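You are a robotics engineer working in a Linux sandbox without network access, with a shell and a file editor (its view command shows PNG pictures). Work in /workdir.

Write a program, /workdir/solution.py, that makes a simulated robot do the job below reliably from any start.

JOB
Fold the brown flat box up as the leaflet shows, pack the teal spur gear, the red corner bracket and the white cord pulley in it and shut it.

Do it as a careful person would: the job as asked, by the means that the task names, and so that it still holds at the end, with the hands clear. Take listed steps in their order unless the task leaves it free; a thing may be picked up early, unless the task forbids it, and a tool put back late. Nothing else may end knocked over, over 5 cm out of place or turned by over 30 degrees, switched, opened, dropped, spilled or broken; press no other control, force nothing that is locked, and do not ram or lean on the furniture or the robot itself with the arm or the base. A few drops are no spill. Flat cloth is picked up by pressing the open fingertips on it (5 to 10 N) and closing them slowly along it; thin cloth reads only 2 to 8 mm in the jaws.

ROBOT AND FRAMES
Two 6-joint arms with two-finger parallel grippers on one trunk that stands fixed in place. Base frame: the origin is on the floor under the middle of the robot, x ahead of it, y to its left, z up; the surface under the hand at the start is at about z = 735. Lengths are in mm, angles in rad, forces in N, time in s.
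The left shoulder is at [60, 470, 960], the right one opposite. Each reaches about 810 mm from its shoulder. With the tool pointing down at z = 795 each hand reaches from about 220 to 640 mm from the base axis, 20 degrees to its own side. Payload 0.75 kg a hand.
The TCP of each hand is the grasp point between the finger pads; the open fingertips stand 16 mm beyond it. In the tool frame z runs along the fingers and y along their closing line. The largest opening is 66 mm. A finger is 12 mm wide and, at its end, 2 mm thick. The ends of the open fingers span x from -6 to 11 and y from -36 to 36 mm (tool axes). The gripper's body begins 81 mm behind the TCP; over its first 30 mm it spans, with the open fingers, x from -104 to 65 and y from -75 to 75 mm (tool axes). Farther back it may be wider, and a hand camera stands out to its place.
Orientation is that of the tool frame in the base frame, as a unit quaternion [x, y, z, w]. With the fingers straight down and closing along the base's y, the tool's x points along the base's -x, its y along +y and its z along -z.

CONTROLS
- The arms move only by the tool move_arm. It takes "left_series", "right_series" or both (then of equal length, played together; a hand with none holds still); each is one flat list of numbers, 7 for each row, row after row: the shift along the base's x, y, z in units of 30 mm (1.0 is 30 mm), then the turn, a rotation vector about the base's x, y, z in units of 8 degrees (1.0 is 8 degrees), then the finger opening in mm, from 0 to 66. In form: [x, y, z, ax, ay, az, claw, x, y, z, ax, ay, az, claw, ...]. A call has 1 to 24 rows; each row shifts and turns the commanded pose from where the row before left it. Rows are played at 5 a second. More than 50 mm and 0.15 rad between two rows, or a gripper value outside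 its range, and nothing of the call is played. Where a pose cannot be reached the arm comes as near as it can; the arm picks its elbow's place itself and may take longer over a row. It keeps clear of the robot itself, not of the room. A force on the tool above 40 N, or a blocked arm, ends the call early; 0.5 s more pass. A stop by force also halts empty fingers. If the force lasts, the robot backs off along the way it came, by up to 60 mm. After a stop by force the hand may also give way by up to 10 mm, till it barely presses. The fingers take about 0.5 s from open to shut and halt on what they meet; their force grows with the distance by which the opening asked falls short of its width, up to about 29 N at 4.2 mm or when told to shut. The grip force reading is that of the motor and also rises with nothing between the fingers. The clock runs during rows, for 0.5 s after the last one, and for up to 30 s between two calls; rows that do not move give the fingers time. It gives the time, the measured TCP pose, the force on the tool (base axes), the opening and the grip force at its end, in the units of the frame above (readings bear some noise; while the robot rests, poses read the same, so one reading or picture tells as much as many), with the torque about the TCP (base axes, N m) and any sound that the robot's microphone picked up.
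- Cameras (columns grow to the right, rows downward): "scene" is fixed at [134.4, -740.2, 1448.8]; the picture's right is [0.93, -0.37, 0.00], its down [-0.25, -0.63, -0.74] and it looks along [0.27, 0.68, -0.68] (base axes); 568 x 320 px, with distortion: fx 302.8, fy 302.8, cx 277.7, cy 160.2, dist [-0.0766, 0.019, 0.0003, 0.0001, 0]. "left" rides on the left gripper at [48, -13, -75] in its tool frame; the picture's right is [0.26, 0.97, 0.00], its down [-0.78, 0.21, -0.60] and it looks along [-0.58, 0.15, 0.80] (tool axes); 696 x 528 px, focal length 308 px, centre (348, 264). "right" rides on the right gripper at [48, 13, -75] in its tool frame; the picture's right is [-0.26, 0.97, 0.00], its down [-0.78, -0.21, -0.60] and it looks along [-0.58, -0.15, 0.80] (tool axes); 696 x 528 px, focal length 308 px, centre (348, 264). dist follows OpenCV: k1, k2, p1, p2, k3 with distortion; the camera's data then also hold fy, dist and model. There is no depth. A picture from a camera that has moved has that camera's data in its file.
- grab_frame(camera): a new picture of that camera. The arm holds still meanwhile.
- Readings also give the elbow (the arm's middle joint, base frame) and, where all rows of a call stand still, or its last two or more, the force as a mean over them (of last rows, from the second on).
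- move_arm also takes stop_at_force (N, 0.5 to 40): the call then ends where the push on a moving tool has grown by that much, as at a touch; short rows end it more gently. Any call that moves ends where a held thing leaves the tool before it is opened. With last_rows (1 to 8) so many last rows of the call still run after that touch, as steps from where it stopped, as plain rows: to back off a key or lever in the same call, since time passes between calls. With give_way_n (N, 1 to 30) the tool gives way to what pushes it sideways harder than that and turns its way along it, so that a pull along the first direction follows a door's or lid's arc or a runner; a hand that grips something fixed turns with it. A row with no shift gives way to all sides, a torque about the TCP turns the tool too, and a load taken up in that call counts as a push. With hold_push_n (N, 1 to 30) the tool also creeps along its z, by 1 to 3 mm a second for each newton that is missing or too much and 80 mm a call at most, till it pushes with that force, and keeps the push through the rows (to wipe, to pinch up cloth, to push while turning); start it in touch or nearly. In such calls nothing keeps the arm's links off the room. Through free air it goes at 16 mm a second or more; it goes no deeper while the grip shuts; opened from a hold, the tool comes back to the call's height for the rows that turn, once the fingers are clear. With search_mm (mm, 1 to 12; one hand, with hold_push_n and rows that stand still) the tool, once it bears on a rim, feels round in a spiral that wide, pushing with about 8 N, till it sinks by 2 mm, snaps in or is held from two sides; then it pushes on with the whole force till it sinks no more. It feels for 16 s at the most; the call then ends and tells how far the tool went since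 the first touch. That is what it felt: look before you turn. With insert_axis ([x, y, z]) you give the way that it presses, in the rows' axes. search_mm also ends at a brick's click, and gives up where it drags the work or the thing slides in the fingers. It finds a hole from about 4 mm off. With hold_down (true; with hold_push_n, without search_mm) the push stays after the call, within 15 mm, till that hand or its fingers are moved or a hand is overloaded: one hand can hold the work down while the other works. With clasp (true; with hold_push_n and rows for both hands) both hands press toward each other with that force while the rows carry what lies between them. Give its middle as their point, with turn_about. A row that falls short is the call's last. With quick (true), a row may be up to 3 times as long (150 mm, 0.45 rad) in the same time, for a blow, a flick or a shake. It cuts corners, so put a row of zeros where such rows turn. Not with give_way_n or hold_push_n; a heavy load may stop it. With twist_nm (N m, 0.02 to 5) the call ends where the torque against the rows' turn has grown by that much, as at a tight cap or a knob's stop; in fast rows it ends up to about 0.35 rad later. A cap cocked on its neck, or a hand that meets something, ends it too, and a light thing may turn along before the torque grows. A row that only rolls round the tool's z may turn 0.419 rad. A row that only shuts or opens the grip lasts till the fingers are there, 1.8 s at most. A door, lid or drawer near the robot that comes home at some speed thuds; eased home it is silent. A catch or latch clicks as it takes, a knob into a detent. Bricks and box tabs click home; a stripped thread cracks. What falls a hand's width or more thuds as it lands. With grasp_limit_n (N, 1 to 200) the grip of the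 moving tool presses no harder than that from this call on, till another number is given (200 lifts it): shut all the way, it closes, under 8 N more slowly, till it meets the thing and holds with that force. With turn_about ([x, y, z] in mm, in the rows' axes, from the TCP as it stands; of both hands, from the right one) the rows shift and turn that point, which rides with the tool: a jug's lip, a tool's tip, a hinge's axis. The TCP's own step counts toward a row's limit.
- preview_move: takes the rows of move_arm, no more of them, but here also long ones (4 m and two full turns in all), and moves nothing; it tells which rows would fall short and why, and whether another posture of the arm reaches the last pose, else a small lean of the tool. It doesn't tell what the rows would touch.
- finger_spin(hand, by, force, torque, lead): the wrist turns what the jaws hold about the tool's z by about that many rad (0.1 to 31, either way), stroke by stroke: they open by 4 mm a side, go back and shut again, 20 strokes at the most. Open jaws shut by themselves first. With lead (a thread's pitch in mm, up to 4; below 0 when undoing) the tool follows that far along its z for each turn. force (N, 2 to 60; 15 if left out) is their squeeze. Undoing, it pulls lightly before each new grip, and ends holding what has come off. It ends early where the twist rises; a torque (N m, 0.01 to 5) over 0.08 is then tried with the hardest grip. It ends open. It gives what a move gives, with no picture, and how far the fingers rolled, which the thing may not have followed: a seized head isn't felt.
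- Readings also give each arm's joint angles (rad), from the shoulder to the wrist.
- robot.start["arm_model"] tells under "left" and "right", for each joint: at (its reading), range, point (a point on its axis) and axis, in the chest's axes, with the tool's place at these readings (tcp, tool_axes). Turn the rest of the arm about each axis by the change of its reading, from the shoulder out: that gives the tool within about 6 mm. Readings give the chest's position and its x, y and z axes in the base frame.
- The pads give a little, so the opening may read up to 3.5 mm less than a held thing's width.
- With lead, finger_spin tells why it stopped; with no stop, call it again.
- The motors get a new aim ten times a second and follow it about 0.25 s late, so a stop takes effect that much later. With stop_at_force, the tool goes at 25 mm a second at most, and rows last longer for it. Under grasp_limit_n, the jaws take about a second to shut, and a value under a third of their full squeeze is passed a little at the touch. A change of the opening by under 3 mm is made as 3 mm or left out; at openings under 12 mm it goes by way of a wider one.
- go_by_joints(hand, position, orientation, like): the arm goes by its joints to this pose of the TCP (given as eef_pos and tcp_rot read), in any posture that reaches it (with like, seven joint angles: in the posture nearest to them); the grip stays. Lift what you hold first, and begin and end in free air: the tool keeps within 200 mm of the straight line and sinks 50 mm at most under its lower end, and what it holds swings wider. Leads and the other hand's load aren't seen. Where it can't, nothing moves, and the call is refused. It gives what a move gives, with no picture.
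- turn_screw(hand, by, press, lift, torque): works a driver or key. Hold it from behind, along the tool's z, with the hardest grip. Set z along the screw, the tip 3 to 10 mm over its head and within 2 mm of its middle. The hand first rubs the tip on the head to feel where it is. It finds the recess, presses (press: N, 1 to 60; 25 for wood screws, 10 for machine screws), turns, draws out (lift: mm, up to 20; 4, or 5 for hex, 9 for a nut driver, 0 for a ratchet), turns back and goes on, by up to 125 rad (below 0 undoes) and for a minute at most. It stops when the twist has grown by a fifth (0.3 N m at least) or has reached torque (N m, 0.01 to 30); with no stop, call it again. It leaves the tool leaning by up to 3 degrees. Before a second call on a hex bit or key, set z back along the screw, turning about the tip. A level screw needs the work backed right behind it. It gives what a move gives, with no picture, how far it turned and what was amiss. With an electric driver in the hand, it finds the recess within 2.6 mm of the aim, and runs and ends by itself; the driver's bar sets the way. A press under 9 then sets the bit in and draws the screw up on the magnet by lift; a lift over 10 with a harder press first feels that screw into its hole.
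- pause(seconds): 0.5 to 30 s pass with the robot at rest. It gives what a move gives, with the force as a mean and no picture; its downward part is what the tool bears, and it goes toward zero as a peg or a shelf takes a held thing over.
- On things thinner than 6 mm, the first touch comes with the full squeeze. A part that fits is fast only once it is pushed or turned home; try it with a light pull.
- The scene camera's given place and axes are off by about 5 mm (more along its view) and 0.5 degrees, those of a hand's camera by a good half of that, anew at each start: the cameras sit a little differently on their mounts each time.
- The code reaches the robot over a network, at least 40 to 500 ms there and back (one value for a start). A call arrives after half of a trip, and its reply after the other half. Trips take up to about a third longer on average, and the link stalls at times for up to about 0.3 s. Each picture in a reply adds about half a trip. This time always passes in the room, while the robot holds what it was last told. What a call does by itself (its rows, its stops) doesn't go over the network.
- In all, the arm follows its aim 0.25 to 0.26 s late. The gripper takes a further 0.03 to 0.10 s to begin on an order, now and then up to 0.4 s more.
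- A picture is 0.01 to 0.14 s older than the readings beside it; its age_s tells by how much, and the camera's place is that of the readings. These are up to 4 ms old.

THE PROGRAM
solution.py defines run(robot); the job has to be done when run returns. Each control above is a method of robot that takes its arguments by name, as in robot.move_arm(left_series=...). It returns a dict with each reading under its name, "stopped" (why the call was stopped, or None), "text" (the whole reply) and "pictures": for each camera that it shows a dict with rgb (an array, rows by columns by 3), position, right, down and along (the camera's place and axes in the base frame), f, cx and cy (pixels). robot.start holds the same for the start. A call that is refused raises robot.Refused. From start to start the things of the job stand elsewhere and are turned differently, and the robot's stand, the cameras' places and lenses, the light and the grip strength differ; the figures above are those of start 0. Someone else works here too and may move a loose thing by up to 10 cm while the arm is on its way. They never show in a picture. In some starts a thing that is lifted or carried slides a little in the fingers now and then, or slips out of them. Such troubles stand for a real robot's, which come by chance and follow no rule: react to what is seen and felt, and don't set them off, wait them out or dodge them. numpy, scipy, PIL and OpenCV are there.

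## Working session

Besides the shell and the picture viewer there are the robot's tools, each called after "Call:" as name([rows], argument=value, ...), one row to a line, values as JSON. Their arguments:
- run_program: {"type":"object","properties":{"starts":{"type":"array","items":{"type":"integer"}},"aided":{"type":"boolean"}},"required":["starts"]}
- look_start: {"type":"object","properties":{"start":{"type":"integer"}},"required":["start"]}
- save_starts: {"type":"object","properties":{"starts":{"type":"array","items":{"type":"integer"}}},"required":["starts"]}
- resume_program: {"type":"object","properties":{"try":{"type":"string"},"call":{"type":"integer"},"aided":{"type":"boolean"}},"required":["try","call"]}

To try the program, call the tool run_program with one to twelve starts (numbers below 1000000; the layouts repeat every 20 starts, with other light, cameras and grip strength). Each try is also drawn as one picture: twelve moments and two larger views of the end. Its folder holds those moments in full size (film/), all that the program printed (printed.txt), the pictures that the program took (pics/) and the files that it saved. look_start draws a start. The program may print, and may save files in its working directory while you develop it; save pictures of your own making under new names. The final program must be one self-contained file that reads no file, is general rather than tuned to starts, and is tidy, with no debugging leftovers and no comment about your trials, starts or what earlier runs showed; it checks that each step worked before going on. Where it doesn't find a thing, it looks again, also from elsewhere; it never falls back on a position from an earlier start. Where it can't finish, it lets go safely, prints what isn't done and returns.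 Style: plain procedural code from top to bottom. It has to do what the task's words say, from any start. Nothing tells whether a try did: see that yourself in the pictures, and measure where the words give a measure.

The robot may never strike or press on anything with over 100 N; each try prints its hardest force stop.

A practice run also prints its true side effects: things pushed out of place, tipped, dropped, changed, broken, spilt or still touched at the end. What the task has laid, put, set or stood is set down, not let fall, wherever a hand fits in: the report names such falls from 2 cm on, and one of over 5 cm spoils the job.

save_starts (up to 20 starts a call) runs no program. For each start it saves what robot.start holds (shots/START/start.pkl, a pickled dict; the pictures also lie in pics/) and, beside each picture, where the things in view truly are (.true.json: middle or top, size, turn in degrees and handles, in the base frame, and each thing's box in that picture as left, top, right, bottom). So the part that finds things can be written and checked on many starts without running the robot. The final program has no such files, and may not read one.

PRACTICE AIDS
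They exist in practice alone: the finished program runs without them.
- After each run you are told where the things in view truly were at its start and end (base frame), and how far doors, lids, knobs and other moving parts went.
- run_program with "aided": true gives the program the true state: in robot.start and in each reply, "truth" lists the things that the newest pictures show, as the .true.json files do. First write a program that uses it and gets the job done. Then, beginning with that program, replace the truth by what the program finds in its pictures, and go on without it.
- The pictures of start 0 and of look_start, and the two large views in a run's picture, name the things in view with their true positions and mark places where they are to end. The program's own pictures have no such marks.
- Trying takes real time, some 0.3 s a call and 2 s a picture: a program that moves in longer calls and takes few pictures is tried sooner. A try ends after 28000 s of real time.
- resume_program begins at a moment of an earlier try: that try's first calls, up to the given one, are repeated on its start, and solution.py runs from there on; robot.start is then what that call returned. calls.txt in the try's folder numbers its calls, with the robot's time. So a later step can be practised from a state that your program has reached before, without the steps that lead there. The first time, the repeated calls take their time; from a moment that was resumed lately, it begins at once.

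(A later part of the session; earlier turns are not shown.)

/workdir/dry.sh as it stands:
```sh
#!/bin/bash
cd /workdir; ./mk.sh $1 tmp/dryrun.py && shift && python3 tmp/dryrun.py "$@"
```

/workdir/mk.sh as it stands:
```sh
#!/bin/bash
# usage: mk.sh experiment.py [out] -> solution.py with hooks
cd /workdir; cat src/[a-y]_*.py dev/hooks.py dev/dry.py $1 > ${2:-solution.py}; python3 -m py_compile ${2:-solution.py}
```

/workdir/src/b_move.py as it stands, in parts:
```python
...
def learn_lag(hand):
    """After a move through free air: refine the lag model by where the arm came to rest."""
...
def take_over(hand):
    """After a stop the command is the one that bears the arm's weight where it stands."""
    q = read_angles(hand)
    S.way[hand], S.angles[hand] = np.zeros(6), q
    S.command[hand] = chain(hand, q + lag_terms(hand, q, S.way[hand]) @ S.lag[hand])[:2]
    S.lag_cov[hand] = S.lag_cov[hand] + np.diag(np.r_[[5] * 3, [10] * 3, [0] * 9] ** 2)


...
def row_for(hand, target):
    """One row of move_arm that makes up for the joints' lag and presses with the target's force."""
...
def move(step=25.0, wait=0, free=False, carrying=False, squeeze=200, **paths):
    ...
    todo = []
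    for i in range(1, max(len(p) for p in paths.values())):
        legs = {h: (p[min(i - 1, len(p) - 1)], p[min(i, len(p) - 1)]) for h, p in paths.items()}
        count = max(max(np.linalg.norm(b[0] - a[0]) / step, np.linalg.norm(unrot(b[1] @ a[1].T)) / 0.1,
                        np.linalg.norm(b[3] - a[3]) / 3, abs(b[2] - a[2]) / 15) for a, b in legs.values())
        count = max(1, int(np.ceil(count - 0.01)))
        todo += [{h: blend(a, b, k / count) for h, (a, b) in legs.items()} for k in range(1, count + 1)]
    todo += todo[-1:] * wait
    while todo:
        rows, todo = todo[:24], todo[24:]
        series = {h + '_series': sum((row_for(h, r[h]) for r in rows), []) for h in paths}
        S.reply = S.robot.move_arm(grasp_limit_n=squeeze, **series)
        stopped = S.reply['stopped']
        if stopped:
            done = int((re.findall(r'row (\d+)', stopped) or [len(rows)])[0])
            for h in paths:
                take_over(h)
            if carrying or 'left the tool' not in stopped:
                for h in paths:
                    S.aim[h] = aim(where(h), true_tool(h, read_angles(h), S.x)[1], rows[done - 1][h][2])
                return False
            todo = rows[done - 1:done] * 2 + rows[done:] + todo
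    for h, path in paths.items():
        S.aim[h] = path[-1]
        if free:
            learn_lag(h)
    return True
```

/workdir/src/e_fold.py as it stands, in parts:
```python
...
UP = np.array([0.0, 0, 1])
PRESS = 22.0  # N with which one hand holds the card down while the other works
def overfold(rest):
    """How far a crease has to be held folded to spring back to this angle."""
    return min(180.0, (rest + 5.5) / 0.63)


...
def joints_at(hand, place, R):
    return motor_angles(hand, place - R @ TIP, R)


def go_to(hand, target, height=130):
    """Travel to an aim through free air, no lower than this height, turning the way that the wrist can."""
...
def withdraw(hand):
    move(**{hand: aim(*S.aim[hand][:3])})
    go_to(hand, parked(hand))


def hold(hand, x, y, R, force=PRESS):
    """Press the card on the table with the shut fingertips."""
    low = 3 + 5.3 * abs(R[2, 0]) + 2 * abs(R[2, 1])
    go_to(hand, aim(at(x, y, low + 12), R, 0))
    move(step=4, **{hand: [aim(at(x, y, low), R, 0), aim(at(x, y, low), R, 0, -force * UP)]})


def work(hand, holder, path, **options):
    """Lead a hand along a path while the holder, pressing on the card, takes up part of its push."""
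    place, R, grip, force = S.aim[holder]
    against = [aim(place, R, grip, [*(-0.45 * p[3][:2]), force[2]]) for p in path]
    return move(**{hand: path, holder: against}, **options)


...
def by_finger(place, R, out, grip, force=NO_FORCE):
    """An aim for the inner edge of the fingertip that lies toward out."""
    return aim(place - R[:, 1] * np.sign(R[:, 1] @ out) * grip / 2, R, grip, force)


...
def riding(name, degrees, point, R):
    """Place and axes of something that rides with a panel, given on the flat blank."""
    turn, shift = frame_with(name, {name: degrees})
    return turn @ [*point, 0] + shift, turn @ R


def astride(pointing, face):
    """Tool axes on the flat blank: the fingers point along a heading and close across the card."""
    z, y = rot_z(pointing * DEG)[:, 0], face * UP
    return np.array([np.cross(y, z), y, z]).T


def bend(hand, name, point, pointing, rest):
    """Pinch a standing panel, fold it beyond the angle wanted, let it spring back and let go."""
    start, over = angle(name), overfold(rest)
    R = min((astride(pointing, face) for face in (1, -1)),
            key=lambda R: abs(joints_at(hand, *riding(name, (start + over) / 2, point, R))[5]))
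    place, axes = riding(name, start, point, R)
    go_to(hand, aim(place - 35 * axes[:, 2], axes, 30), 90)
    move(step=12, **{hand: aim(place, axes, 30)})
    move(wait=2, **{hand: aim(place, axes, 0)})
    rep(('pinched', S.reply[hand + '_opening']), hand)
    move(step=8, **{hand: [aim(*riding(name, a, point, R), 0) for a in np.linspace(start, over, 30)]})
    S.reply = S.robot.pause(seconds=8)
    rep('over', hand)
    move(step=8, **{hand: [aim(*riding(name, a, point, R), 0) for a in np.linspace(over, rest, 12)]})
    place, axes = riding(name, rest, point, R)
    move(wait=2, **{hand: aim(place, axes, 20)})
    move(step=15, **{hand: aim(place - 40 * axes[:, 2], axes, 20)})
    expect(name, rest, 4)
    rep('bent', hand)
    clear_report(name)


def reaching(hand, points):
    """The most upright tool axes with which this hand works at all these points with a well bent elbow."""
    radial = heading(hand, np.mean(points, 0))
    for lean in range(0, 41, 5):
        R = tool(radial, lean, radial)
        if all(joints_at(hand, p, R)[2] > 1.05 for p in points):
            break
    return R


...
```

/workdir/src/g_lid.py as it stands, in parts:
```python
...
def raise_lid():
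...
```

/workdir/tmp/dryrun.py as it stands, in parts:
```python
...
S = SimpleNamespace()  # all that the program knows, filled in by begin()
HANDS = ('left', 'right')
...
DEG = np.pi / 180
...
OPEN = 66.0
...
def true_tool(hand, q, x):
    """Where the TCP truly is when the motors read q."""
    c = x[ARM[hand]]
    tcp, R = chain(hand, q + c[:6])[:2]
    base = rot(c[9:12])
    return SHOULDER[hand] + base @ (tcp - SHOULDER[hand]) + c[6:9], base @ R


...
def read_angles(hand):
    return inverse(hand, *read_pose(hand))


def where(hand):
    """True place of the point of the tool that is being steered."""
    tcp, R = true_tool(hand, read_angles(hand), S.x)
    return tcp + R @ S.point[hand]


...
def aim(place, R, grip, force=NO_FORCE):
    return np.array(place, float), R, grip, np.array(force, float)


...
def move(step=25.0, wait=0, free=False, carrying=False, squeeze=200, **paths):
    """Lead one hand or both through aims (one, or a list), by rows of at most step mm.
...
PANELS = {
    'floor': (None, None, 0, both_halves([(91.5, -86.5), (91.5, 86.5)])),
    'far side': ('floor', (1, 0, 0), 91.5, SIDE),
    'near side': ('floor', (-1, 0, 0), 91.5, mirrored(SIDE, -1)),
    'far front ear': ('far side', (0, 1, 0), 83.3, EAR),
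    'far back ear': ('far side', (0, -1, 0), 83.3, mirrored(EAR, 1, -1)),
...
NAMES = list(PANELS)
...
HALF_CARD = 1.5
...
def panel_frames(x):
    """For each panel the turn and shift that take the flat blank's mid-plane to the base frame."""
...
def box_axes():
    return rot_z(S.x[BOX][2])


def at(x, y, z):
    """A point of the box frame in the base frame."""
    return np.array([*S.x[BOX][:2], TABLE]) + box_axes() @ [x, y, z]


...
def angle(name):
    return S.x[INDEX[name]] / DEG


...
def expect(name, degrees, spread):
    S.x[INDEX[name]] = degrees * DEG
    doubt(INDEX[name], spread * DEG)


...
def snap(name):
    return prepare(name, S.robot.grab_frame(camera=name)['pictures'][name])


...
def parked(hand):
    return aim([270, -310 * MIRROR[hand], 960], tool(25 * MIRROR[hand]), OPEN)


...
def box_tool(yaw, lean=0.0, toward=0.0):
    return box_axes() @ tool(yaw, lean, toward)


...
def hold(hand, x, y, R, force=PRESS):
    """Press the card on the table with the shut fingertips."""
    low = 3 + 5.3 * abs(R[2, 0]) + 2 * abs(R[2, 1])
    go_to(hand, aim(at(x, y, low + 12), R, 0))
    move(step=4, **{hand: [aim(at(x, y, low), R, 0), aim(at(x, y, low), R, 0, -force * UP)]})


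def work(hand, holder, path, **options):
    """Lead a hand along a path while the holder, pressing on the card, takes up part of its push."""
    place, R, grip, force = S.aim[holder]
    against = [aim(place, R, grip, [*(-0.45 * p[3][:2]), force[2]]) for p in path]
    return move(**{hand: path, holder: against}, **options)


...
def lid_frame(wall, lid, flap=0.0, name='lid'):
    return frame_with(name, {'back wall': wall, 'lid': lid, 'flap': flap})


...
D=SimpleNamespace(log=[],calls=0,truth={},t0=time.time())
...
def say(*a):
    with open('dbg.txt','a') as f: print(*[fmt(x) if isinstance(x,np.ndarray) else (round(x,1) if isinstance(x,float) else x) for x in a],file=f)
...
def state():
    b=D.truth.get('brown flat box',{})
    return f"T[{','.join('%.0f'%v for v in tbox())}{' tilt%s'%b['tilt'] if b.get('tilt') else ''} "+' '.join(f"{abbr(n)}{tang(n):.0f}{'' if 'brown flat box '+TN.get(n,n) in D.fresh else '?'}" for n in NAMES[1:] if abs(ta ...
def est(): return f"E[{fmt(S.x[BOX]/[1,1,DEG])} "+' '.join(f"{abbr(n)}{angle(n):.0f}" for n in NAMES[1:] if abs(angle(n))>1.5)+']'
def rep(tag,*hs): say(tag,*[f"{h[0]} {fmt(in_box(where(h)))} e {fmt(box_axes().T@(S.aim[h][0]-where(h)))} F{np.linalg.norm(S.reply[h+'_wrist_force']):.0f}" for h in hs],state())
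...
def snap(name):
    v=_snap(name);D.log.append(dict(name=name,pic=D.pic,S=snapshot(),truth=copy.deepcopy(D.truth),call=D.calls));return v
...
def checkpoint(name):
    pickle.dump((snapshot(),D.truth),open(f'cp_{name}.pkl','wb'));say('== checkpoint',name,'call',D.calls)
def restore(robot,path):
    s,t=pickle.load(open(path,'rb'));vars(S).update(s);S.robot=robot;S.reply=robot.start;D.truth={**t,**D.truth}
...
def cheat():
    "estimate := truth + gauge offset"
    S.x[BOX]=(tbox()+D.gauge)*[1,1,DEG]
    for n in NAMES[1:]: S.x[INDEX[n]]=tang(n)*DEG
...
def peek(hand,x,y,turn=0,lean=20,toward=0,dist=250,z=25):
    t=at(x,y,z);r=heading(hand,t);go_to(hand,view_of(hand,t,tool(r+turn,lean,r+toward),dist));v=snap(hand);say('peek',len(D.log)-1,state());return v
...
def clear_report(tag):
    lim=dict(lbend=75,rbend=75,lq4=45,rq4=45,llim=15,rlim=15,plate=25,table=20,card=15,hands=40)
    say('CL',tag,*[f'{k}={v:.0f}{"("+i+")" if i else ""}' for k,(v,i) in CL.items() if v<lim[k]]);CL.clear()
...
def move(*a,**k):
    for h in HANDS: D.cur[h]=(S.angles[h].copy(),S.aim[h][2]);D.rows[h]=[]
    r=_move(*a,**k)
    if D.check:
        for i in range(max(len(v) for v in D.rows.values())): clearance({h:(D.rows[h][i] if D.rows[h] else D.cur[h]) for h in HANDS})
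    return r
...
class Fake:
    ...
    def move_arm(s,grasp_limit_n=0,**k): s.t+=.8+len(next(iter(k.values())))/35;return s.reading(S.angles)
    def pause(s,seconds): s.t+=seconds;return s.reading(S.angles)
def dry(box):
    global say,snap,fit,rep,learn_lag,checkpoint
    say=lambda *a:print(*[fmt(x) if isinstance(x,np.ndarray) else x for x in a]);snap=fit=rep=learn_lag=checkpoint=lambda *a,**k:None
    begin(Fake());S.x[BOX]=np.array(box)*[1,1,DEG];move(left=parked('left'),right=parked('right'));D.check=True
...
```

```bash
cd /workdir && python3 - <<'E'
s=open('src/e_fold.py').read()
old=s[s.index('def bend('):s.index('def reaching(')]
new='''def bend(hand, name, point, pointing, rest, gap=30, height=90):
    """Pinch a standing panel, fold it beyond the angle wanted, let it spring back and let go."""
    start, over = angle(name), overfold(rest)
    R = min((astride(pointing, face) for face in (1, -1)),
            key=lambda R: abs(joints_at(hand, *riding(name, (start + over) / 2, point, R))[5]))
    place, axes = riding(name, start, point, R)
    go_to(hand, aim(place - 35 * axes[:, 2], axes, gap), height)
    move(step=12, **{hand: aim(place, axes, gap)})
    move(wait=2, **{hand: aim(place, axes, 0)})
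    rep(('pinched', S.reply[hand + '_opening']), hand)
    move(step=8, **{hand: [aim(*riding(name, a, point, R), 0) for a in np.linspace(start, over, 30)]})
    S.reply = S.robot.pause(seconds=7)
    rep('over', hand)
    move(step=8, **{hand: [aim(*riding(name, a, point, R), 0) for a in np.linspace(over, rest, 12)]})
    place, axes = riding(name, rest, point, R)
    move(wait=2, **{hand: aim(place, axes, 20)})
    move(step=15, **{hand: aim(place - 40 * axes[:, 2], axes, 20)})
    expect(name, rest, 4)
    rep('bent', hand)
    clear_report(name)
    return R[2, 1]


'''
s=s.replace(old,new)
open('src/e_fold.py','w').write(s)
E
cat >> src/g_lid.py <<'E'


def round_wing(name, face, degrees, back=0.0, grip=None):
    """The aim of a hand that has a wing, folded so far, and the lid between its fingers."""
    m = PANELS[name][1][0]
    half = (90 - degrees / 2) * DEG
    turn, shift = panel_frames(S.x)['lid']
    middle = np.array([-m * np.cos(half), 0, np.sin(half)])
    place = turn @ ([86 * m, -262, 0] + middle * (38 * np.cos(half) - 7 - back)) + shift
    R = riding(name, 90 + degrees / 2, (0, 0), astride(90, face))[1]
    return aim(place, R, min(OPEN, 76 * np.sin(half) + 3) if grip is None else grip)


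def fold_wing(name):
    """Crease a wing by a pinch, then squeeze it against the lid so that it stays at over a right angle."""
    m = PANELS[name][1][0]
    face = bend('right', name, (120 * m, -266), 90 + 15 * m, 76, OPEN, 250)
    snap('scene');say(state())
    place, R, grip, _ = S.aim['right']
    outward = 55 * m * box_axes()[:, 0]
    beside = round_wing(name, face, 76, 38, OPEN)
    move(right=[aim(place + outward, R, grip), aim(beside[0] + outward, *beside[1:3]), beside])
    move(step=10, right=round_wing(name, face, 76, 0, OPEN))
    rep('astride', 'right')
    for part in (range(80, 120, 8), range(120, 166, 9)):
        move(step=8, right=[round_wing(name, face, a) for a in part])
        snap('scene');rep(('squeezed', S.reply['right_opening'], S.reply['right_grip_force']), 'right')
    S.reply = S.robot.pause(seconds=7)
    rep('held', 'right')
    move(step=8, right=[round_wing(name, face, a) for a in range(150, 89, -15)])
    place, R = round_wing(name, face, 90, 38)[:2]
    move(right=[aim(place, R, OPEN), aim(place - 60 * R[:, 2], R, OPEN)])
    expect(name, 98, 4)
    snap('right');rep('wing', 'right')
    clear_report(name)


def fold_flap():
    bend('right', 'flap', (-45, -328), 45, 57, OPEN, 250)
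E
cat > dev/d7.py <<'E'
dry((364,-8,-2))
for n in NAMES:
    if 'side' in n or 'ear' in n.split()[-1] or n in('front wall','wall top','inner wall'): expect(n,90,1)
raise_lid();expect('back wall',38,1);expect('lid',16,1)
fold_wing('far wing');fold_wing('near wing');fold_flap()
E
./dry.sh dev/d7.py
```

```text
CL raise lid rq4=30
CL far wing card=11(rcam/FL)
T[0,0,0 ]
CL far wing card=4(rcam/FL) rlim=-11
CL near wing card=11(rcam/FL) rq4=14 rlim=-1
T[0,0,0 ]
CL near wing card=4(rcam/FL)
CL flap rq4=43
```

```bash
cd /workdir && cat > dev/d8.py <<'E'
import sys
dry((float(sys.argv[1]),float(sys.argv[2]),float(sys.argv[3])))
expect('back wall',float(sys.argv[4]),1);expect('lid',16,1)
np.set_printoptions(precision=2,suppress=True,linewidth=200)
for name in('far wing','near wing'):
  m=PANELS[name][1][0]
  for face in (1,-1):
    for g in (0,15):
      print(name,face,g,*[joints_at('right',*riding(name,a,(120*m,-266),astride(90+g*m,face)))[2:] for a in (0,45,90,130,172)])
E
./dry.sh dev/d8.py 364 -8 -2 38; echo;  ./dry.sh dev/d8.py 364 -8 -2 55
```

```text
far wing 1 0 [ 1.69  0.76  0.93 -0.11] [ 1.69  0.75  0.93 -0.82] [ 1.78  0.76  0.89 -1.59] [ 1.89  0.79  0.84 -2.33] [1.99 0.84 0.81 3.13]
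far wing 1 15 [ 1.42  0.7   1.29 -0.04] [ 1.41  0.51  1.23 -0.6 ] [ 1.64  0.38  0.98 -1.22] [ 1.92  0.42  0.67 -1.92] [2.17 0.91 0.45 3.11]
far wing -1 0 [1.72 0.77 0.92 3.02] [1.72 0.76 0.92 2.3 ] [1.79 0.77 0.88 1.53] [1.89 0.79 0.85 0.79] [ 1.97  0.83  0.82 -0.02]
far wing -1 15 [1.46 0.7  1.28 3.09] [1.45 0.51 1.22 2.53] [1.66 0.38 0.97 1.9 ] [1.92 0.42 0.67 1.2 ] [ 2.15  0.9   0.46 -0.03]
near wing 1 0 [ 2.53  1.02  0.56 -0.15] [2.45 0.95 0.57 0.76] [2.37 0.91 0.61 1.56] [2.33 0.92 0.64 2.2 ] [2.35 0.95 0.65 2.82]
near wing 1 15 [ 2.65  1.18  0.16 -0.14] [2.42 0.23 0.43 1.61] [2.21 0.38 0.73 2.14] [2.12 0.57 0.9  2.53] [2.15 0.8  0.98 2.9 ]
near wing -1 0 [2.54 1.03 0.54 3.01] [ 2.45  0.93  0.56 -2.35] [ 2.35  0.89  0.61 -1.54] [ 2.31  0.9   0.65 -0.92] [ 2.32  0.95  0.66 -0.32]
near wing -1 15 [2.67 1.2  0.14 3.01] [ 2.41  0.2   0.43 -1.48] [ 2.19  0.37  0.73 -0.98] [ 2.09  0.57  0.91 -0.6 ] [ 2.13  0.8   0.98 -0.24]

far wing 1 0 [1.4  0.32 1.1  0.41] [ 1.36  0.31  1.11 -0.31] [ 1.44  0.3   1.08 -1.05] [ 1.57  0.31  1.02 -1.75] [ 1.7   0.32  0.97 -2.53]
far wing 1 15 [1.1  0.41 1.46 0.38] [ 0.98  0.22  1.53 -0.22] [ 1.22  0.05  1.33 -0.85] [ 1.55 -0.03  1.02 -1.44] [ 1.86  0.05  0.69 -2.25]
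far wing -1 0 [ 1.43  0.32  1.08 -2.73] [1.4  0.31 1.1  2.83] [1.47 0.3  1.07 2.08] [1.57 0.31 1.02 1.38] [1.68 0.32 0.98 0.61]
far wing -1 15 [ 1.14  0.41  1.45 -2.77] [1.04 0.22 1.51 2.91] [1.25 0.05 1.31 2.28] [ 1.56 -0.03  1.02  1.68] [1.85 0.06 0.7  0.87]
near wing 1 0 [2.18 0.28 0.75 0.78] [2.09 0.26 0.79 1.6 ] [2.01 0.27 0.82 2.35] [1.99 0.29 0.83 2.98] [ 2.03  0.31  0.82 -2.65]
near wing 1 15 [ 2.29 -0.19  0.58  1.31] [ 2.02 -0.14  0.88  2.03] [1.81 0.04 1.1  2.57] [1.75 0.23 1.18 3.03] [ 1.85  0.43  1.13 -2.79]
near wing -1 0 [ 2.2   0.27  0.75 -2.34] [ 2.09  0.25  0.79 -1.52] [ 1.99  0.26  0.83 -0.78] [ 1.96  0.28  0.84 -0.16] [2.01 0.31 0.83 0.48]
near wing -1 15 [ 2.3  -0.2   0.57 -1.79] [ 2.02 -0.14  0.88 -1.09] [ 1.79  0.04  1.11 -0.56] [ 1.72  0.23  1.19 -0.11] [1.83 0.43 1.13 0.34]
```

```bash
cd /workdir && python3 - <<'E'
s=open('src/e_fold.py').read()
s=s.replace('''    R = min((astride(pointing, face) for face in (1, -1)),
            key=lambda R: abs(joints_at(hand, *riding(name, (start + over) / 2, point, R))[5]))
''','''    R = handy(hand, name, (start + over) / 2, point, pointing)
''').replace("    return R[2, 1]\n","")
s=s.replace('''def bend(''','''def handy(hand, name, degrees, point, pointing):
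    """Of the two ways to be astride a panel at this angle, the one that leaves the wrist more room to roll."""
    return min((astride(pointing, face) for face in (1, -1)),
               key=lambda R: abs(joints_at(hand, *riding(name, degrees, point, R))[5]))


def bend(''')
s=s.replace("go_to(hand, aim(place - 35 * axes[:, 2], axes, gap), height)","go_to(hand, aim(place - 40 * axes[:, 2], axes, gap), height)")
open('src/e_fold.py','w').write(s)
s=open('src/g_lid.py').read()
s=s[:s.index('def round_wing')]+'''def round_wing(name, R, degrees, back=0.0, above=0.0):
    """The aim of a hand that has a wing, folded so far, and the lid between its fingers."""
    m, half = PANELS[name][1][0], (90 - degrees / 2) * DEG
    turn, shift = panel_frames(S.x)['lid']
    middle = np.array([-m * np.cos(half), 0, np.sin(half)])
    place = turn @ ([86 * m, -267 - above, 0] + middle * (38 * np.cos(half) - 7 - back)) + shift
    return aim(place, riding(name, 90 + degrees / 2, (0, 0), R)[1], min(OPEN, 76 * np.sin(half) + 3 + back))


def fold_wing(name):
    """Crease a wing by a pinch, then squeeze it against the lid so that it stays at over a right angle."""
    point = (121 * PANELS[name][1][0], -269)
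    bend('right', name, point, 90, 74, OPEN, 250)
    snap('scene');say(state())
    R = handy('right', name, 150, point, 90)
    go_to('right', round_wing(name, R, 74, 35, 95), 250)
    move(right=round_wing(name, R, 74, 35))
    move(step=10, right=round_wing(name, R, 74))
    rep('astride', 'right')
    for part in (range(80, 120, 8), range(120, 166, 9)):
        move(step=8, right=[round_wing(name, R, a) for a in part])
        snap('scene');rep(('squeezed', S.reply['right_opening'], S.reply['right_grip_force']), 'right')
    S.reply = S.robot.pause(seconds=7)
    rep('held', 'right')
    move(step=8, right=[round_wing(name, R, a) for a in range(150, 89, -15)])
    move(right=[round_wing(name, R, 90, 35), round_wing(name, R, 90, 35, 95)])
    expect(name, 98, 4)
    snap('right');rep('wing', 'right')
    clear_report(name)


def fold_flap():
    bend('right', 'flap', (-45, -328), 45, 57, OPEN, 250)
'''
open('src/g_lid.py','w').write(s)
E
./dry.sh dev/d7.py
cat > dev/x9.py <<'E'
def main(robot):
    restore(robot,'/workdir/runs/040_start12/cp_lid.pkl');D.check=True
    fold_wing('far wing');snap('scene');say(est(),state());cheat()
    fold_wing('near wing');snap('scene');say(est(),state());cheat()
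    checkpoint('wings')
    fold_flap();snap('right');go_to('right',parked('right'),280);withdraw('left');snap('scene');say(est(),state());cheat()
    checkpoint('flap')
E
./mk.sh dev/x9.py
```

```text
CL raise lid rq4=30
CL far wing card=7(rcam/FL)
T[0,0,0 ]
CL far wing card=5(rcam/FL)
CL near wing
T[0,0,0 ]
CL near wing card=7(rcam/FL)
CL flap rq4=43
```

Call:
resume_program(try="runs/040_start12", call=255, aided=true)

```text
start 12: the program ran to its end; ended at 716 s after 63 calls; force stops 0; side effects: none; picture: runs/041_start12/film.png
truly, at the start (base frame, mm): brown flat box middle [406.0, -68.0, 736.0], turned 167.0 degrees; teal spur gear middle [505.0, 209.0, 743.0], turned -57.0 degrees; brown flat box inside top [405.0, -69.0, 738.0], turned 167.0 degrees; red corner bracket middle [608.0, 279.0, 743.0], turned 165.0 degrees; white cord pulley middle [377.0, 234.0, 743.0], turned 77.0 degrees; brown flat box right side middle [291.0, -41.0, 736.0], turned to 0.0 degrees (shut 90.0, open 0.0); brown flat box right front ear middle [316.0, 68.0, 736.0], turned to -0.0 degrees (shut 90.0, open 0.0); brown flat box front wall middle [431.0, 43.0, 736.0], turned to -0.0 degrees (shut 90.0, open 0.0); brown flat box right back ear middle [265.0, -151.0, 736.0], turned to 0.0 degrees (shut 90.0, open 0.0); brown flat box wall top middle [438.0, 72.0, 736.0], turned to -0.0 degrees (shut 90.0, open 0.0); brown flat box back wall middle [380.0, -178.0, 736.0], turned to -0.0 degrees (shut 90.0, open 0.0); brown flat box inner wall middle [444.0, 100.0, 736.0], turned to -0.0 degrees (shut 90.0, open 0.0); brown flat box left side middle [521.0, -94.0, 736.0], turned to 0.0 degrees (shut 90.0, open 0.0); brown flat box left front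 ear middle [546.0, 15.0, 736.0], turned to -0.0 degrees (shut 90.0, open 0.0); brown flat box left back ear middle [496.0, -204.0, 736.0], turned to 0.0 degrees (shut 90.0, open 0.0); brown flat box right lid wing middle [250.0, -263.0, 736.0], turned to 0.0 degrees (shut 90.0, open 0.0)
truly, at the end (base frame, mm): brown flat box middle [384.0, 6.0, 736.0], turned -179.0 degrees; teal spur gear middle [505.0, 209.0, 743.0], turned -57.0 degrees; brown flat box inside top [384.0, 4.0, 738.0], turned -179.0 degrees; red corner bracket middle [608.0, 279.0, 743.0], turned 165.0 degrees; white cord pulley middle [377.0, 234.0, 743.0], turned 77.0 degrees; brown flat box lid flap middle [389.0, -217.0, 917.0], turned to 55.8 degrees (shut 90.0, open 0.0); brown flat box lid middle [388.0, -174.0, 832.0], turned to 15.4 degrees (shut 90.0, open 0.0); brown flat box left lid wing middle [473.0, -158.0, 848.0], turned to 94.2 degrees (shut 90.0, open 0.0); brown flat box right back ear middle [323.0, -80.0, 764.0], turned to 87.0 degrees (shut 90.0, open 0.0); brown flat box wall top middle [382.0, 89.0, 790.0], turned to 79.6 degrees (shut 90.0, open 0.0); brown flat box back wall middle [386.0, -102.0, 752.0], turned to 36.5 degrees (shut 90.0, open 0.0); brown flat box right front ear middle [319.0, 88.0, 764.0], turned to 89.6 degrees (shut 90.0, open 0.0); brown flat box front wall middle [382.0, 93.0, 763.0], turned to 89.6 degrees (shut 90.0, open 0.0); brown flat box inner wall middle [382.0, 85.0, 765.0], turned to 99.5 degrees (shut 90.0, open 0.0); brown flat box left back ear middle [449.0, -78.0, 764.0], turned to 86.5 degrees (shut 90.0, open 0.0); brown flat box right side middle [292.0, 4.0, 763.0], turned to 88.7 degrees (shut 90.0, open 0.0)
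truly, parts that move: brown flat box right side turns from 90 (shut) to 0 (open) degrees: 0 at the start, 0 to 88.7 on the way, 88.7 at the end; brown flat box right front ear turns from 90 (shut) to 0 (open) degrees: -0 at the start, -0 to 89.6 on the way, 89.6 at the end; brown flat box front wall turns from 90 (shut) to 0 (open) degrees: -0 at the start, -0 to 89.6 on the way, 89.6 at the end; brown flat box right back ear turns from 90 (shut) to 0 (open) degrees: 0 at the start, 0 to 89.2 on the way, 87 at the end; brown flat box wall top turns from 90 (shut) to 0 (open) degrees: -0 at the start, -0 to 79.7 on the way, 79.6 at the end; brown flat box back wall turns from 90 (shut) to 0 (open) degrees: -0 at the start, -0.1 to 84.9 on the way, 36.5 at the end; brown flat box inner wall turns from 90 (shut) to 0 (open) degrees: -0 at the start, -0 to 99.5 on the way, 99.5 at the end; brown flat box left side turns from 90 (shut) to 0 (open) degrees: 0 at the start, 0 to 88.7 on the way, 88.7 at the end
```

```bash
cd /workdir && cat $(ls -d runs/* | tail -1)/dbg.txt | sed 's/FS89[^]]* IW99?*//g'
```

```text
('pinched', 1.8) r 119.9,-203.6,136.5 e 1.1,-0.6,2.7 F7 T[366,-11,-2  BW38 L16?]
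over r 65.9,-180.8,154.0 e -0.6,-0.6,1.7 F8 T[366,-11,-2  BW38? L13 FW124 FL-14]
bent r 96.2,-199.3,189.9 e -0.6,-1.2,1.3 F5 T[366,-11,-2  BW38 L13? FW73]
CL far wing card=7(rcam/FL)
T[366,-11,-2  BW38 L13? FW73]
astride r 78.1,-192.9,143.7 e -1.6,0.1,1.2 F10 T[366,-11,-2  BW38? L15 FW73]
('squeezed', 45.4, 0.8) r 72.0,-194.2,144.5 e -6.3,2.3,1.0 F12 T[366,-11,-2  BW38? L15 FW105]
  ! 17 stopped in row 6 (right hand): the held thing left the tool; the commanded pose is now the measured one stopped in row 6 (right hand): the held thing left the tool; the commanded pose is now the measured one
  take over right 3.1,1.9,2.4
('squeezed', 11.6, 4.3) r 55.7,-201.2,139.8 e -0.1,1.4,0.1 F9 T[361,-9,-4  BW38? L16 FW158]
held r 54.5,-201.1,139.8 e 1.1,1.3,0.1 F6 T[360,-9,-4  BW38? L16 FW158]
wing r 96.3,-267.8,206.1 e 0.4,0.2,2.0 F4 T[359,-9,-6  BW39 L15 FW94]
CL far wing card=5(rcam/FL)
E[369.4,-16.3,-2.0  BW38 L16 FW98] T[359,-9,-6  BW39 L15 FW94]
('pinched', 1.8) r -121.0,-203.6,136.9 e 0.0,-1.0,2.0 F4 T[359,-9,-6  BW38 L15 FW94]
over r -68.9,-180.2,154.7 e 3.6,-1.7,0.9 F8 T[365,-7,-8 tilt1  BW38 L13 FW94 FL-19]
bent r -95.8,-200.8,190.4 e 0.2,-0.4,0.6 F5 T[366,-7,-7  BW38 L12 FW94 FL-8]
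CL near wing
T[366,-7,-7  BW38 L12 FW94 FL-8]
astride r -76.4,-193.7,143.4 e -0.0,0.5,1.3 F6 T[366,-7,-7  BW42 L15 FW94 FL-8]
('squeezed', 45.8, 0.1) r -65.7,-192.1,144.2 e 0.0,-0.4,1.2 F7 T[378,0,-3  BW41 L15 FW94 FL-7]
('squeezed', 12.8, 0.2) r -55.7,-200.2,138.4 e 0.1,-0.1,1.2 F3 T[385,6,1  BW37 L15 FW94 FL-7]
held r -56.3,-201.3,137.7 e 0.7,1.0,1.9 F1 T[385,6,1  BW37 L15 FW94 FL-7]
wing r -96.6,-267.2,206.3 e -0.1,-1.1,1.2 F6 T[385,6,1  BW38 L15? FW94? NW72 FL-7]
CL near wing card=8(rcam/FL)
E[362.4,-14.3,-6.0  BW39 L15 FW94 NW98] T[385,6,1  BW38 L15? FW94? NW72 FL-7]
== checkpoint wings call 47
('pinched', 1.8) r -43.1,-244.0,182.1 e -1.9,0.4,0.9 F5 T[388,5,1  BW38 L15? FW94? NW72 FL-7]
over r -43.4,-204.1,177.7 e -1.6,-0.6,-1.1 F5 T[385,4,1 FS89 NS89 FFE90? FBE86? NFE90 NBE87 FW90 WT80 IW100 BW34 L21 FW94? NW67 FL96]
bent r -72.0,-208.4,214.6 e -1.3,0.2,0.2 F6 T[384,6,1 FS89 NS89 FFE90? FBE86 NFE90 NBE87 FW90 WT80 IW100 BW36 L21? FW94? NW67 FL56]
CL flap rq4=12 rlim=12
  lag miss left -11.9,18.3,-32.7 4.1,0.2,-0.3
E[388.4,0.7,1.0  BW38 L15 FW94 NW72 FL57] T[384,6,1 FS89? NS89? FFE90? FBE86 NFE90 NBE87 FW90 WT80 IW100 BW36 L15 FW94 NW67 FL56]
== checkpoint flap call 63
real 249 calls 63
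```

```bash
cd /workdir
python3 - <<'E'
s=open('src/b_move.py').read()
old=s[s.index("    while todo:"):]
new='''    while todo:
        rows, todo = todo[:24], todo[24:]
        series = {h + '_series': sum((row_for(h, r[h]) for r in rows), []) for h in rows[0]}
        S.reply = S.robot.move_arm(grasp_limit_n=squeeze, **series)
        stopped = S.reply['stopped']
        if stopped:
            done = int((re.findall(r'row (\\d+)', stopped) or [len(rows)])[0])
            todo = [{**S.aim, **row} for row in rows[done - 1:done] * 3 + rows[done:] + todo]
            for h in HANDS:
                take_over(h)
            if carrying or 'left the tool' not in stopped:
                for h in HANDS:
                    S.aim[h] = aim(where(h), true_tool(h, read_angles(h), S.x)[1], todo[0][h][2])
                return False
    for h, path in paths.items():
        S.aim[h] = path[-1]
        if free:
            learn_lag(h)
    return True
'''
s=s.replace(old,new)
open('src/b_move.py','w').write(s)
s=open('src/g_lid.py').read()
s=s.replace('''    return aim(place, riding(name, 90 + degrees / 2, (0, 0), R)[1], min(OPEN, 76 * np.sin(half) + 3 + back))''','''    force = turn @ middle * np.interp(degrees, (76, 100, 125, 150), (0, 2.5, 2, 0)) * (back == 0)
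    return aim(place, riding(name, 90 + degrees / 2, (0, 0), R)[1], min(OPEN, 76 * np.sin(half) + 3 + back), force)''')
s=s.replace("move(step=8, right=[round_wing(name, R, a) for a in part])","work('right', 'left', [round_wing(name, R, a) for a in part], step=8)")
s=s.replace("move(step=8, right=[round_wing(name, R, a) for a in range(150, 89, -15)])","work('right', 'left', [round_wing(name, R, a, 2) for a in range(150, 89, -15)], step=8)")
open('src/g_lid.py','w').write(s)
E
cat > dev/d8.py <<'E'
import sys
np.set_printoptions(precision=2,suppress=True,linewidth=220)
for box in ((352,-15,0),(372,0,0)):
 dry(box)
 expect('back wall',38,1);expect('lid',16,1)
 for g in (30,45,60,75):
  for x in (0,30):
    R=handy('right','flap',50,(x,-328),g)
    print(box,g,x,*[joints_at('right',*riding('flap',a,(x,-328),R))[2:] for a in (0,30,60,100)])
E
./dry.sh dev/d8.py
```

```text
(352, -15, 0) 30 0 [ 2.69 -2.22  0.77  0.24] [ 2.49 -1.58  0.86 -0.7 ] [ 2.27 -1.33  1.14 -1.27] [ 2.06 -1.29  1.5  -1.78]
(352, -15, 0) 30 30 [ 2.63 -2.36  0.71  0.28] [ 2.43 -1.66  0.79 -0.71] [ 2.23 -1.38  1.09 -1.3 ] [ 2.02 -1.35  1.46 -1.81]
(352, -15, 0) 45 0 [ 2.65 -2.45  0.28  0.25] [ 2.39 -1.13  0.66 -1.24] [ 2.12 -1.01  1.12 -1.6 ] [ 1.85 -1.07  1.6  -1.95]
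(352, -15, 0) 45 30 [ 2.57 -2.72  0.25  0.46] [ 2.33 -1.14  0.6  -1.31] [ 2.07 -1.03  1.08 -1.65] [ 1.8  -1.12  1.57 -1.99]
(352, -15, 0) 60 0 [ 2.51  1.1   0.22 -0.32] [ 2.23 -0.52  0.67  1.22] [ 1.93 -0.71  1.21  1.24] [ 1.6  -0.91  1.76  1.06]
(352, -15, 0) 60 30 [ 2.43  1.15  0.27 -0.41] [ 2.16 -0.48  0.65  1.12] [ 1.86 -0.72  1.19  1.18] [ 1.53 -0.95  1.74  1.  ]
(352, -15, 0) 75 0 [ 2.35  0.86  0.61 -0.18] [ 2.06 -0.12  0.86  0.79] [ 1.75 -0.47  1.36  1.03] [ 1.38 -0.76  1.93  0.97]
(352, -15, 0) 75 30 [ 2.25  0.86  0.64 -0.21] [ 1.98 -0.1   0.87  0.72] [ 1.66 -0.48  1.36  0.97] [ 1.29 -0.8   1.93  0.91]
(372, 0, 0) 30 0 [ 2.61 -2.25  0.74  0.23] [ 2.41 -1.6   0.83 -0.73] [ 2.19 -1.35  1.12 -1.31] [ 1.97 -1.32  1.49 -1.83]
(372, 0, 0) 30 30 [ 2.55 -2.37  0.69  0.27] [ 2.35 -1.66  0.77 -0.74] [ 2.14 -1.39  1.07 -1.34] [ 1.93 -1.37  1.45 -1.87]
(372, 0, 0) 45 0 [ 2.57 -2.48  0.28  0.27] [ 2.3  -1.12  0.64 -1.28] [ 2.03 -1.01  1.12 -1.64] [ 1.75 -1.1   1.61 -2.  ]
(372, 0, 0) 45 30 [ 2.48 -2.76  0.22 -2.66] [ 2.22 -1.1   0.59  1.76] [ 1.95 -1.02  1.08  1.43] [ 1.66 -1.15  1.58  1.08]
(372, 0, 0) 60 0 [ 2.43  1.09  0.21 -0.31] [ 2.14 -0.51  0.67  1.19] [ 1.83 -0.71  1.22  1.2 ] [ 1.48 -0.93  1.77  1.  ]
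(372, 0, 0) 60 30 [ 2.34  1.11  0.26 -0.36] [ 2.07 -0.47  0.66  1.1 ] [ 1.76 -0.72  1.2   1.14] [ 1.41 -0.97  1.76  0.94]
(372, 0, 0) 75 0 [ 2.26  0.85  0.6  -0.15] [ 1.97 -0.12  0.88  0.78] [ 1.64 -0.47  1.38  1.  ] [ 1.24 -0.79  1.97  0.91]
(372, 0, 0) 75 30 [ 2.16  0.84  0.63 -0.17] [ 1.88 -0.1   0.89  0.72] [ 1.55 -0.48  1.39  0.94] [ 1.13 -0.84  1.97  0.84]
```

```bash
cd /workdir && python3 - <<'E'
s=open('src/g_lid.py').read()
s=s.replace("bend('right', 'flap', (-45, -328), 45, 57, OPEN, 250)","bend('right', 'flap', (0, -328), 72, 57, OPEN, 250)")
open('src/g_lid.py','w').write(s)
E
cat > dev/d7.py <<'E'
dry((364,-8,-2))
for n in NAMES:
    if 'side' in n or 'ear' in n.split()[-1] or n in('front wall','wall top','inner wall'): expect(n,90,1)
raise_lid();expect('back wall',38,1);expect('lid',16,1)
hold('left',0,-45,box_tool(0,26,-90));clear_report('hold')
fold_wing('far wing');fold_wing('near wing');fold_flap()
E
./dry.sh dev/d7.py
cat > dev/x9.py <<'E'
def main(robot):
    restore(robot,'/workdir/runs/040_start12/cp_lid.pkl');D.check=True
    move(left=aim(*S.aim['left'][:3]));R=box_tool(0,26,-90)
    move(left=[aim(at(0,10,15),S.aim['left'][1],0),aim(at(0,-45,15),R,0)]);hold('left',0,-45,R)
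    fold_wing('far wing');snap('scene');say(est(),state());cheat()
    fold_wing('near wing');snap('scene');say(est(),state());cheat()
    checkpoint('wings')
    fold_flap();snap('right');go_to('right',parked('right'),280);withdraw('left');snap('scene');say(est(),state());cheat()
    peek('left',0,-60);withdraw('left')
    checkpoint('flap')
E
./mk.sh dev/x9.py
```

```text
CL raise lid rq4=30
CL hold card=15(lrail/WT)
CL far wing card=7(rcam/FL)
T[0,0,0 ]
CL far wing card=5(rcam/FL)
CL near wing card=15(lrail/WT)
T[0,0,0 ]
CL near wing card=7(rcam/FL)
CL flap card=15(lrail/WT) hands=15(lrail/rail)
```

Call:
resume_program(try="runs/040_start12", call=255, aided=true)

```text
start 12: the program ran to its end; ended at 727 s after 70 calls; force stops 0; side effects: none; picture: runs/042_start12/film.png
truly, at the start (base frame, mm): brown flat box middle [406.0, -68.0, 736.0], turned 167.0 degrees; teal spur gear middle [505.0, 209.0, 743.0], turned -57.0 degrees; brown flat box inside top [405.0, -69.0, 738.0], turned 167.0 degrees; red corner bracket middle [608.0, 279.0, 743.0], turned 165.0 degrees; white cord pulley middle [377.0, 234.0, 743.0], turned 77.0 degrees; brown flat box right side middle [291.0, -41.0, 736.0], turned to 0.0 degrees (shut 90.0, open 0.0); brown flat box right front ear middle [316.0, 68.0, 736.0], turned to -0.0 degrees (shut 90.0, open 0.0); brown flat box front wall middle [431.0, 43.0, 736.0], turned to -0.0 degrees (shut 90.0, open 0.0); brown flat box right back ear middle [265.0, -151.0, 736.0], turned to 0.0 degrees (shut 90.0, open 0.0); brown flat box wall top middle [438.0, 72.0, 736.0], turned to -0.0 degrees (shut 90.0, open 0.0); brown flat box back wall middle [380.0, -178.0, 736.0], turned to -0.0 degrees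 (shut 90.0, open 0.0); brown flat box inner wall middle [444.0, 100.0, 736.0], turned to -0.0 degrees (shut 90.0, open 0.0); brown flat box left side middle [521.0, -94.0, 736.0], turned to 0.0 degrees (shut 90.0, open 0.0); brown flat box left front ear middle [546.0, 15.0, 736.0], turned to -0.0 degrees (shut 90.0, open 0.0); brown flat box left back ear middle [496.0, -204.0, 736.0], turned to 0.0 degrees (shut 90.0, open 0.0); brown flat box right lid wing middle [250.0, -263.0, 736.0], turned to 0.0 degrees (shut 90.0, open 0.0)
truly, at the end (base frame, mm): brown flat box middle [366.0, -10.0, 736.0], turned 179.0 degrees; teal spur gear middle [505.0, 209.0, 743.0], turned -57.0 degrees; brown flat box inside top [366.0, -12.0, 738.0], turned 179.0 degrees; red corner bracket middle [608.0, 279.0, 743.0], turned 165.0 degrees; white cord pulley middle [377.0, 234.0, 743.0], turned 77.0 degrees; brown flat box lid flap middle [361.0, -227.0, 921.0], turned to 56.7 degrees (shut 90.0, open 0.0); brown flat box right lid wing middle [278.0, -171.0, 850.0], turned to 96.1 degrees (shut 90.0, open 0.0); brown flat box lid middle [362.0, -187.0, 835.0], turned to 15.6 degrees (shut 90.0, open 0.0); brown flat box left lid wing middle [447.0, -174.0, 850.0], turned to 97.1 degrees (shut 90.0, open 0.0); brown flat box right back ear middle [301.0, -94.0, 764.0], turned to 87.3 degrees (shut 90.0, open 0.0); brown flat box back wall middle [364.0, -118.0, 753.0], turned to 38.1 degrees (shut 90.0, open 0.0); brown flat box wall top middle [368.0, 73.0, 790.0], turned to 79.7 degrees (shut 90.0, open 0.0); brown flat box left back ear middle [427.0, -97.0, 764.0], turned to 86.8 degrees (shut 90.0, open 0.0); brown flat box front wall middle [368.0, 76.0, 763.0], turned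 to 89.6 degrees (shut 90.0, open 0.0); brown flat box inner wall middle [368.0, 69.0, 765.0], turned to 99.4 degrees (shut 90.0, open 0.0); brown flat box right side middle [274.0, -8.0, 763.0], turned to 88.7 degrees (shut 90.0, open 0.0)
truly, parts that move: brown flat box right side turns from 90 (shut) to 0 (open) degrees: 0 at the start, 0 to 88.7 on the way, 88.7 at the end; brown flat box right front ear turns from 90 (shut) to 0 (open) degrees: -0 at the start, -0 to -0 on the way, -0 at the end; brown flat box front wall turns from 90 (shut) to 0 (open) degrees: -0 at the start, -0 to 89.6 on the way, 89.6 at the end; brown flat box right back ear turns from 90 (shut) to 0 (open) degrees: 0 at the start, 0 to 87.3 on the way, 87.3 at the end; brown flat box wall top turns from 90 (shut) to 0 (open) degrees: -0 at the start, -0 to 79.7 on the way, 79.7 at the end; brown flat box back wall turns from 90 (shut) to 0 (open) degrees: -0 at the start, -0 to 43.4 on the way, 38.1 at the end; brown flat box inner wall turns from 90 (shut) to 0 (open) degrees: -0 at the start, -0 to 99.4 on the way, 99.4 at the end; brown flat box left side turns from 90 (shut) to 0 (open) degrees: 0 at the start, 0 to 88.7 on the way, 88.7 at the end
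```

```bash
cd /workdir && cat $(ls -d runs/* | tail -1)/dbg.txt | sed 's/FS89[^]]* IW99?*//g'
```

```text
('pinched', 1.8) r 121.3,-202.8,137.6 e -0.3,-1.4,1.5 F3 T[366,-11,-2  BW38 L16]
over r 66.0,-180.8,154.4 e -0.6,-0.5,1.3 F8 T[366,-12,-2  BW40 L13 FW124 FL-13]
bent r 96.0,-199.2,190.4 e -0.3,-1.3,0.9 F5 T[366,-12,-2  BW38 L12 FW73]
CL far wing card=7(rcam/FL)
T[366,-12,-2  BW38 L12 FW73]
astride r 77.8,-192.6,143.7 e -1.4,-0.2,1.2 F10 T[366,-12,-2  BW41 L15 FW73]
('squeezed', 45.6, 0.6) r 67.2,-191.2,146.7 e -1.5,-0.8,-1.2 F13 T[366,-12,-2  BW42 L14 FW114]
('squeezed', 12.0, 2.3) r 60.2,-200.6,139.8 e -4.6,0.8,0.0 F12 T[366,-12,-2  BW39 L14 FW163]
held r 59.4,-201.2,140.0 e -3.8,1.4,-0.2 F9 T[366,-12,-2  BW39 L14 FW163]
wing r 97.2,-267.0,207.7 e -0.5,-0.6,0.3 F6 T[366,-12,-2  BW39 L16 FW97]
CL far wing card=5(rcam/FL)
E[369.4,-16.3,-2.0  BW38 L16 FW98] T[366,-12,-2  BW39 L16 FW97]
('pinched', 1.8) r -121.3,-203.9,137.8 e 0.3,0.9,2.3 F2 T[366,-13,-2  BW38 L16 FW97]
over r -68.9,-179.8,155.6 e 3.5,-0.3,0.8 F11 T[367,-12,-2  BW39 L15 FW97 FL-25]
bent r -95.5,-198.3,191.5 e -0.2,-0.6,0.6 F6 T[367,-12,-2  BW38 L13 FW97 FL-12]
CL near wing card=14(lrail/IW)
T[367,-12,-2  BW38 L13 FW97 FL-12]
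astride r -76.4,-191.1,144.7 e -0.1,-0.5,1.1 F6 T[367,-12,-2  BW43 L15 FW97 FL-11]
('squeezed', 45.4, 0.3) r -69.0,-187.6,146.0 e 3.3,-3.2,0.4 F10 T[367,-13,-2  BW42 L17 FW97 FL-8]
  ! 44 stopped in row 6 (right hand): the held thing left the tool; the commanded pose is now the measured one stopped in row 6 (right hand): the held thing left the tool; the commanded pose is now the measured one
  take over left 6.5,-6.6,16.6
  take over right 1.5,2.8,-1.2
  ! 45 stopped in row 3 (right hand): the held thing left the tool; the commanded pose is now the measured one stopped in row 3 (right hand): the held thing left the tool; the commanded pose is now the measured one
  take over left 6.5,-6.6,16.5
  take over right 1.6,2.8,-1.2
('squeezed', 12.8, 2.3) r -59.4,-197.5,139.2 e 3.8,-1.2,1.6 F7 T[366,-11,-1  BW39 L14 FW97 FL-5]
held r -58.2,-197.1,140.3 e 2.7,-1.6,0.5 F5 T[366,-11,-1  BW40 L14 FW97 FL-5]
wing r -97.5,-266.5,207.5 e 0.8,0.7,2.1 F5 T[366,-11,-1  BW39 L16 FW97? NW96 FL-6]
CL near wing card=8(rcam/FL)
E[369.4,-17.3,-2.0  BW39 L16 FW97 NW98] T[366,-11,-1  BW39 L16 FW97? NW96 FL-6]
== checkpoint wings call 52
('pinched', 1.8) r 0.6,-238.9,186.1 e -0.6,-0.5,0.4 F6 T[366,-11,-1  BW39 L15 FW97 NW96? FL-6]
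over r 0.5,-199.4,179.2 e -0.5,-1.5,-0.3 F6 T[366,-11,-1  BW37 L18 FW97 NW96 FL98]
bent r -11.9,-200.2,226.7 e -0.5,0.2,-0.4 F5 T[366,-11,-1  BW38 L16 FW97? NW96 FL57]
CL flap card=14(lrail/IW) hands=15(lrail/rail)
E[369.4,-16.3,-1.0  BW39 L16 FW97 NW96 FL57] T[366,-10,-1  BW38 L16 FW97 NW96? FL57]
peek 12 T[366,-10,-1  BW38 L16 FW97 NW96? FL57]
== checkpoint flap call 70
real 204 calls 70
```

```bash
cd /workdir && tail -1 runs/042_start12/calls.txt
python3 - <<'E'
s=open('src/e_fold.py').read()
old=s[s.index('def hold('):s.index('def work(')]
new='''def hold(hand, x, y, R, force=PRESS, z=3):
    """Press the card down with the shut fingertips."""
    low = z + 5.3 * abs(R[2, 0]) + 2 * abs(R[2, 1])
    go_to(hand, aim(at(x, y, low + 12), R, 0))
    move(step=4, **{hand: [aim(at(x, y, low), R, 0), aim(at(x, y, low), R, 0, -force * UP)]})


'''
s=s.replace(old,new)
open('src/e_fold.py','w').write(s)
E
cat > src/h_shut.py <<'E'


def tipping(wall, lid):
    """The right hand's aim when its upper finger has tipped back wall and lid over so far."""
    turn, shift = lid_frame(wall, lid)
    force = turn[:, 2] * np.interp(wall + lid, (55, 115, 130), (0, 2, 4))
    return by_finger(turn @ [0, -190, -3] + shift, box_tool(0, 55, 90), box_axes()[:, 1], OPEN, force)


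def tucking(lid, flap, push=0.0):
    """The left hand's aim with one fingertip on the lid and the other one on the flap."""
    (lid_turn, lid_shift), (turn, shift) = lid_frame(90, lid), lid_frame(90, lid, flap, 'flap')
    on_lid, on_flap = lid_turn @ [0, -280, -HALF_CARD] + lid_shift, turn @ [0, -327, -HALF_CARD] + shift
    span = box_axes().T @ (on_flap - on_lid)
    R = box_tool(0, np.arctan2(-span[2], span[1]) / DEG, -90)
    return aim((on_lid + on_flap) / 2, R, np.linalg.norm(span), push * turn[:, 2] + lid_turn[:, 2])


def bracing(push, behind=0.0):
    """The right hand's aim with its lower finger against the back wall."""
    ahead = box_axes()[:, 1]
    return by_finger(at(0, -88 - behind, 42), box_tool(0, 55, 90), -ahead, OPEN, push * ahead)


def shut_lid():
    ahead = box_axes()[:, 1]
    hold('left', 0, 80, box_tool(0, 55, -90), 18, 56)
    wall, lid = angle('back wall'), angle('lid')
    place, R = tipping(wall, lid)[:2]
    go_to('right', aim(place - 120 * ahead + 30 * UP, R, OPEN), 230)
    snap('scene');rep('behind', 'right', 'left')
    work('right', 'left', [tipping(w, l) for w, l in np.linspace((wall, lid), (90, lid + 12), 12)], step=12)
    snap('scene');rep('upright', 'right', 'left')
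    for part in (range(32, 46, 4), range(48, 63, 4)):
        work('right', 'left', [tipping(90, a) for a in part], step=4)
        snap('scene');rep('tipped', 'right', 'left')
    place, R = S.aim['left'][:2]
    move(left=[aim(place, R, 0), aim(place + 60 * ahead + 20 * UP, R, 0)])
    snap('left');rep('off', 'right', 'left')
    checkpoint('tipped')
    place, R, grip, _ = tucking(60, 57)
    go_to('left', aim(place + 25 * UP, R, grip), 170)
    snap('left');rep('above', 'right', 'left')
    move(step=6, left=[tucking(a, 57) for a in (60, 69)])
    rep('taken', 'right', 'left')
    move(step=4, right=[bracing(0, 7), bracing(0), bracing(1)])
    snap('left');rep('braced', 'right', 'left')
    for part in ((65, 73, 81), (89, 97), (106,)):
        pushes = [min(8.3, (f - 57) * 0.19) for f in part]
        move(step=4, wait=1, left=[tucking(69, f, p) for f, p in zip(part, pushes)], right=[bracing(p) for p in pushes])
        snap('left');rep(('flap', part[-1], S.reply['left_opening']), 'right', 'left')
    move(step=4, wait=1, left=[tucking(a, 106, 8.3) for a in (73, 77, 81)], right=[bracing(8.3)] * 3)
    snap('left');rep('in', 'right', 'left')
    turn, shift = lid_frame(90, 81)
    tip = turn @ [0, -280, -HALF_CARD] + shift
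    move(step=4, left=[by_finger(tip, box_tool(0, 20, -90), -ahead, g, -2 * UP) for g in (36, OPEN)], right=[bracing(3)] * 2)
    snap('left');rep('freed', 'right', 'left')
    for f in (2, 6, 10):
        move(step=4, wait=1, left=by_finger(at(0, 54, 56), box_tool(0, 15, -90), -ahead, OPEN, -f * UP))
        rep(('pressed', f), 'right', 'left')
    move(right=[bracing(0), bracing(0, 30)])
    withdraw('right')
    rep('right gone', 'left')
    withdraw('left')
    clear_report('shut')
E
cat > dev/d9.py <<'E'
dry((364,-8,-2))
for n in NAMES:
    if 'side' in n or 'ear' in n.split()[-1] or n in('front wall','wall top','inner wall') or 'wing' in n: expect(n,90,1)
expect('back wall',38,1);expect('lid',16,1);expect('flap',57,1)
_t=tipping
def rep(tag,*h):
    clear_report(tag)
    if tag=='behind': expect('back wall',90,1);expect('lid',60,1)
shut_lid()
E
./dry.sh dev/d9.py
cat > dev/x10.py <<'E'
def main(robot):
    restore(robot,'/workdir/runs/042_start12/cp_flap.pkl');D.check=False
    shut_lid();snap('scene');say(state());robot.pause(seconds=10);peek('left',0,0);say(state());withdraw('left')
E
./mk.sh dev/x10.py
```

```text
325 726.8 s move_arm
CL behind
CL upright
CL tipped
CL tipped
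CL off
CL above
CL taken
CL braced
CL ('flap', 81, np.float64(42.7363067832731))
CL ('flap', 97, np.float64(37.68831984595449))
CL ('flap', 106, np.float64(33.39135335956359))
CL in
CL freed
CL ('pressed', 2)
CL ('pressed', 6)
CL ('pressed', 10)
CL right gone
CL shut
```

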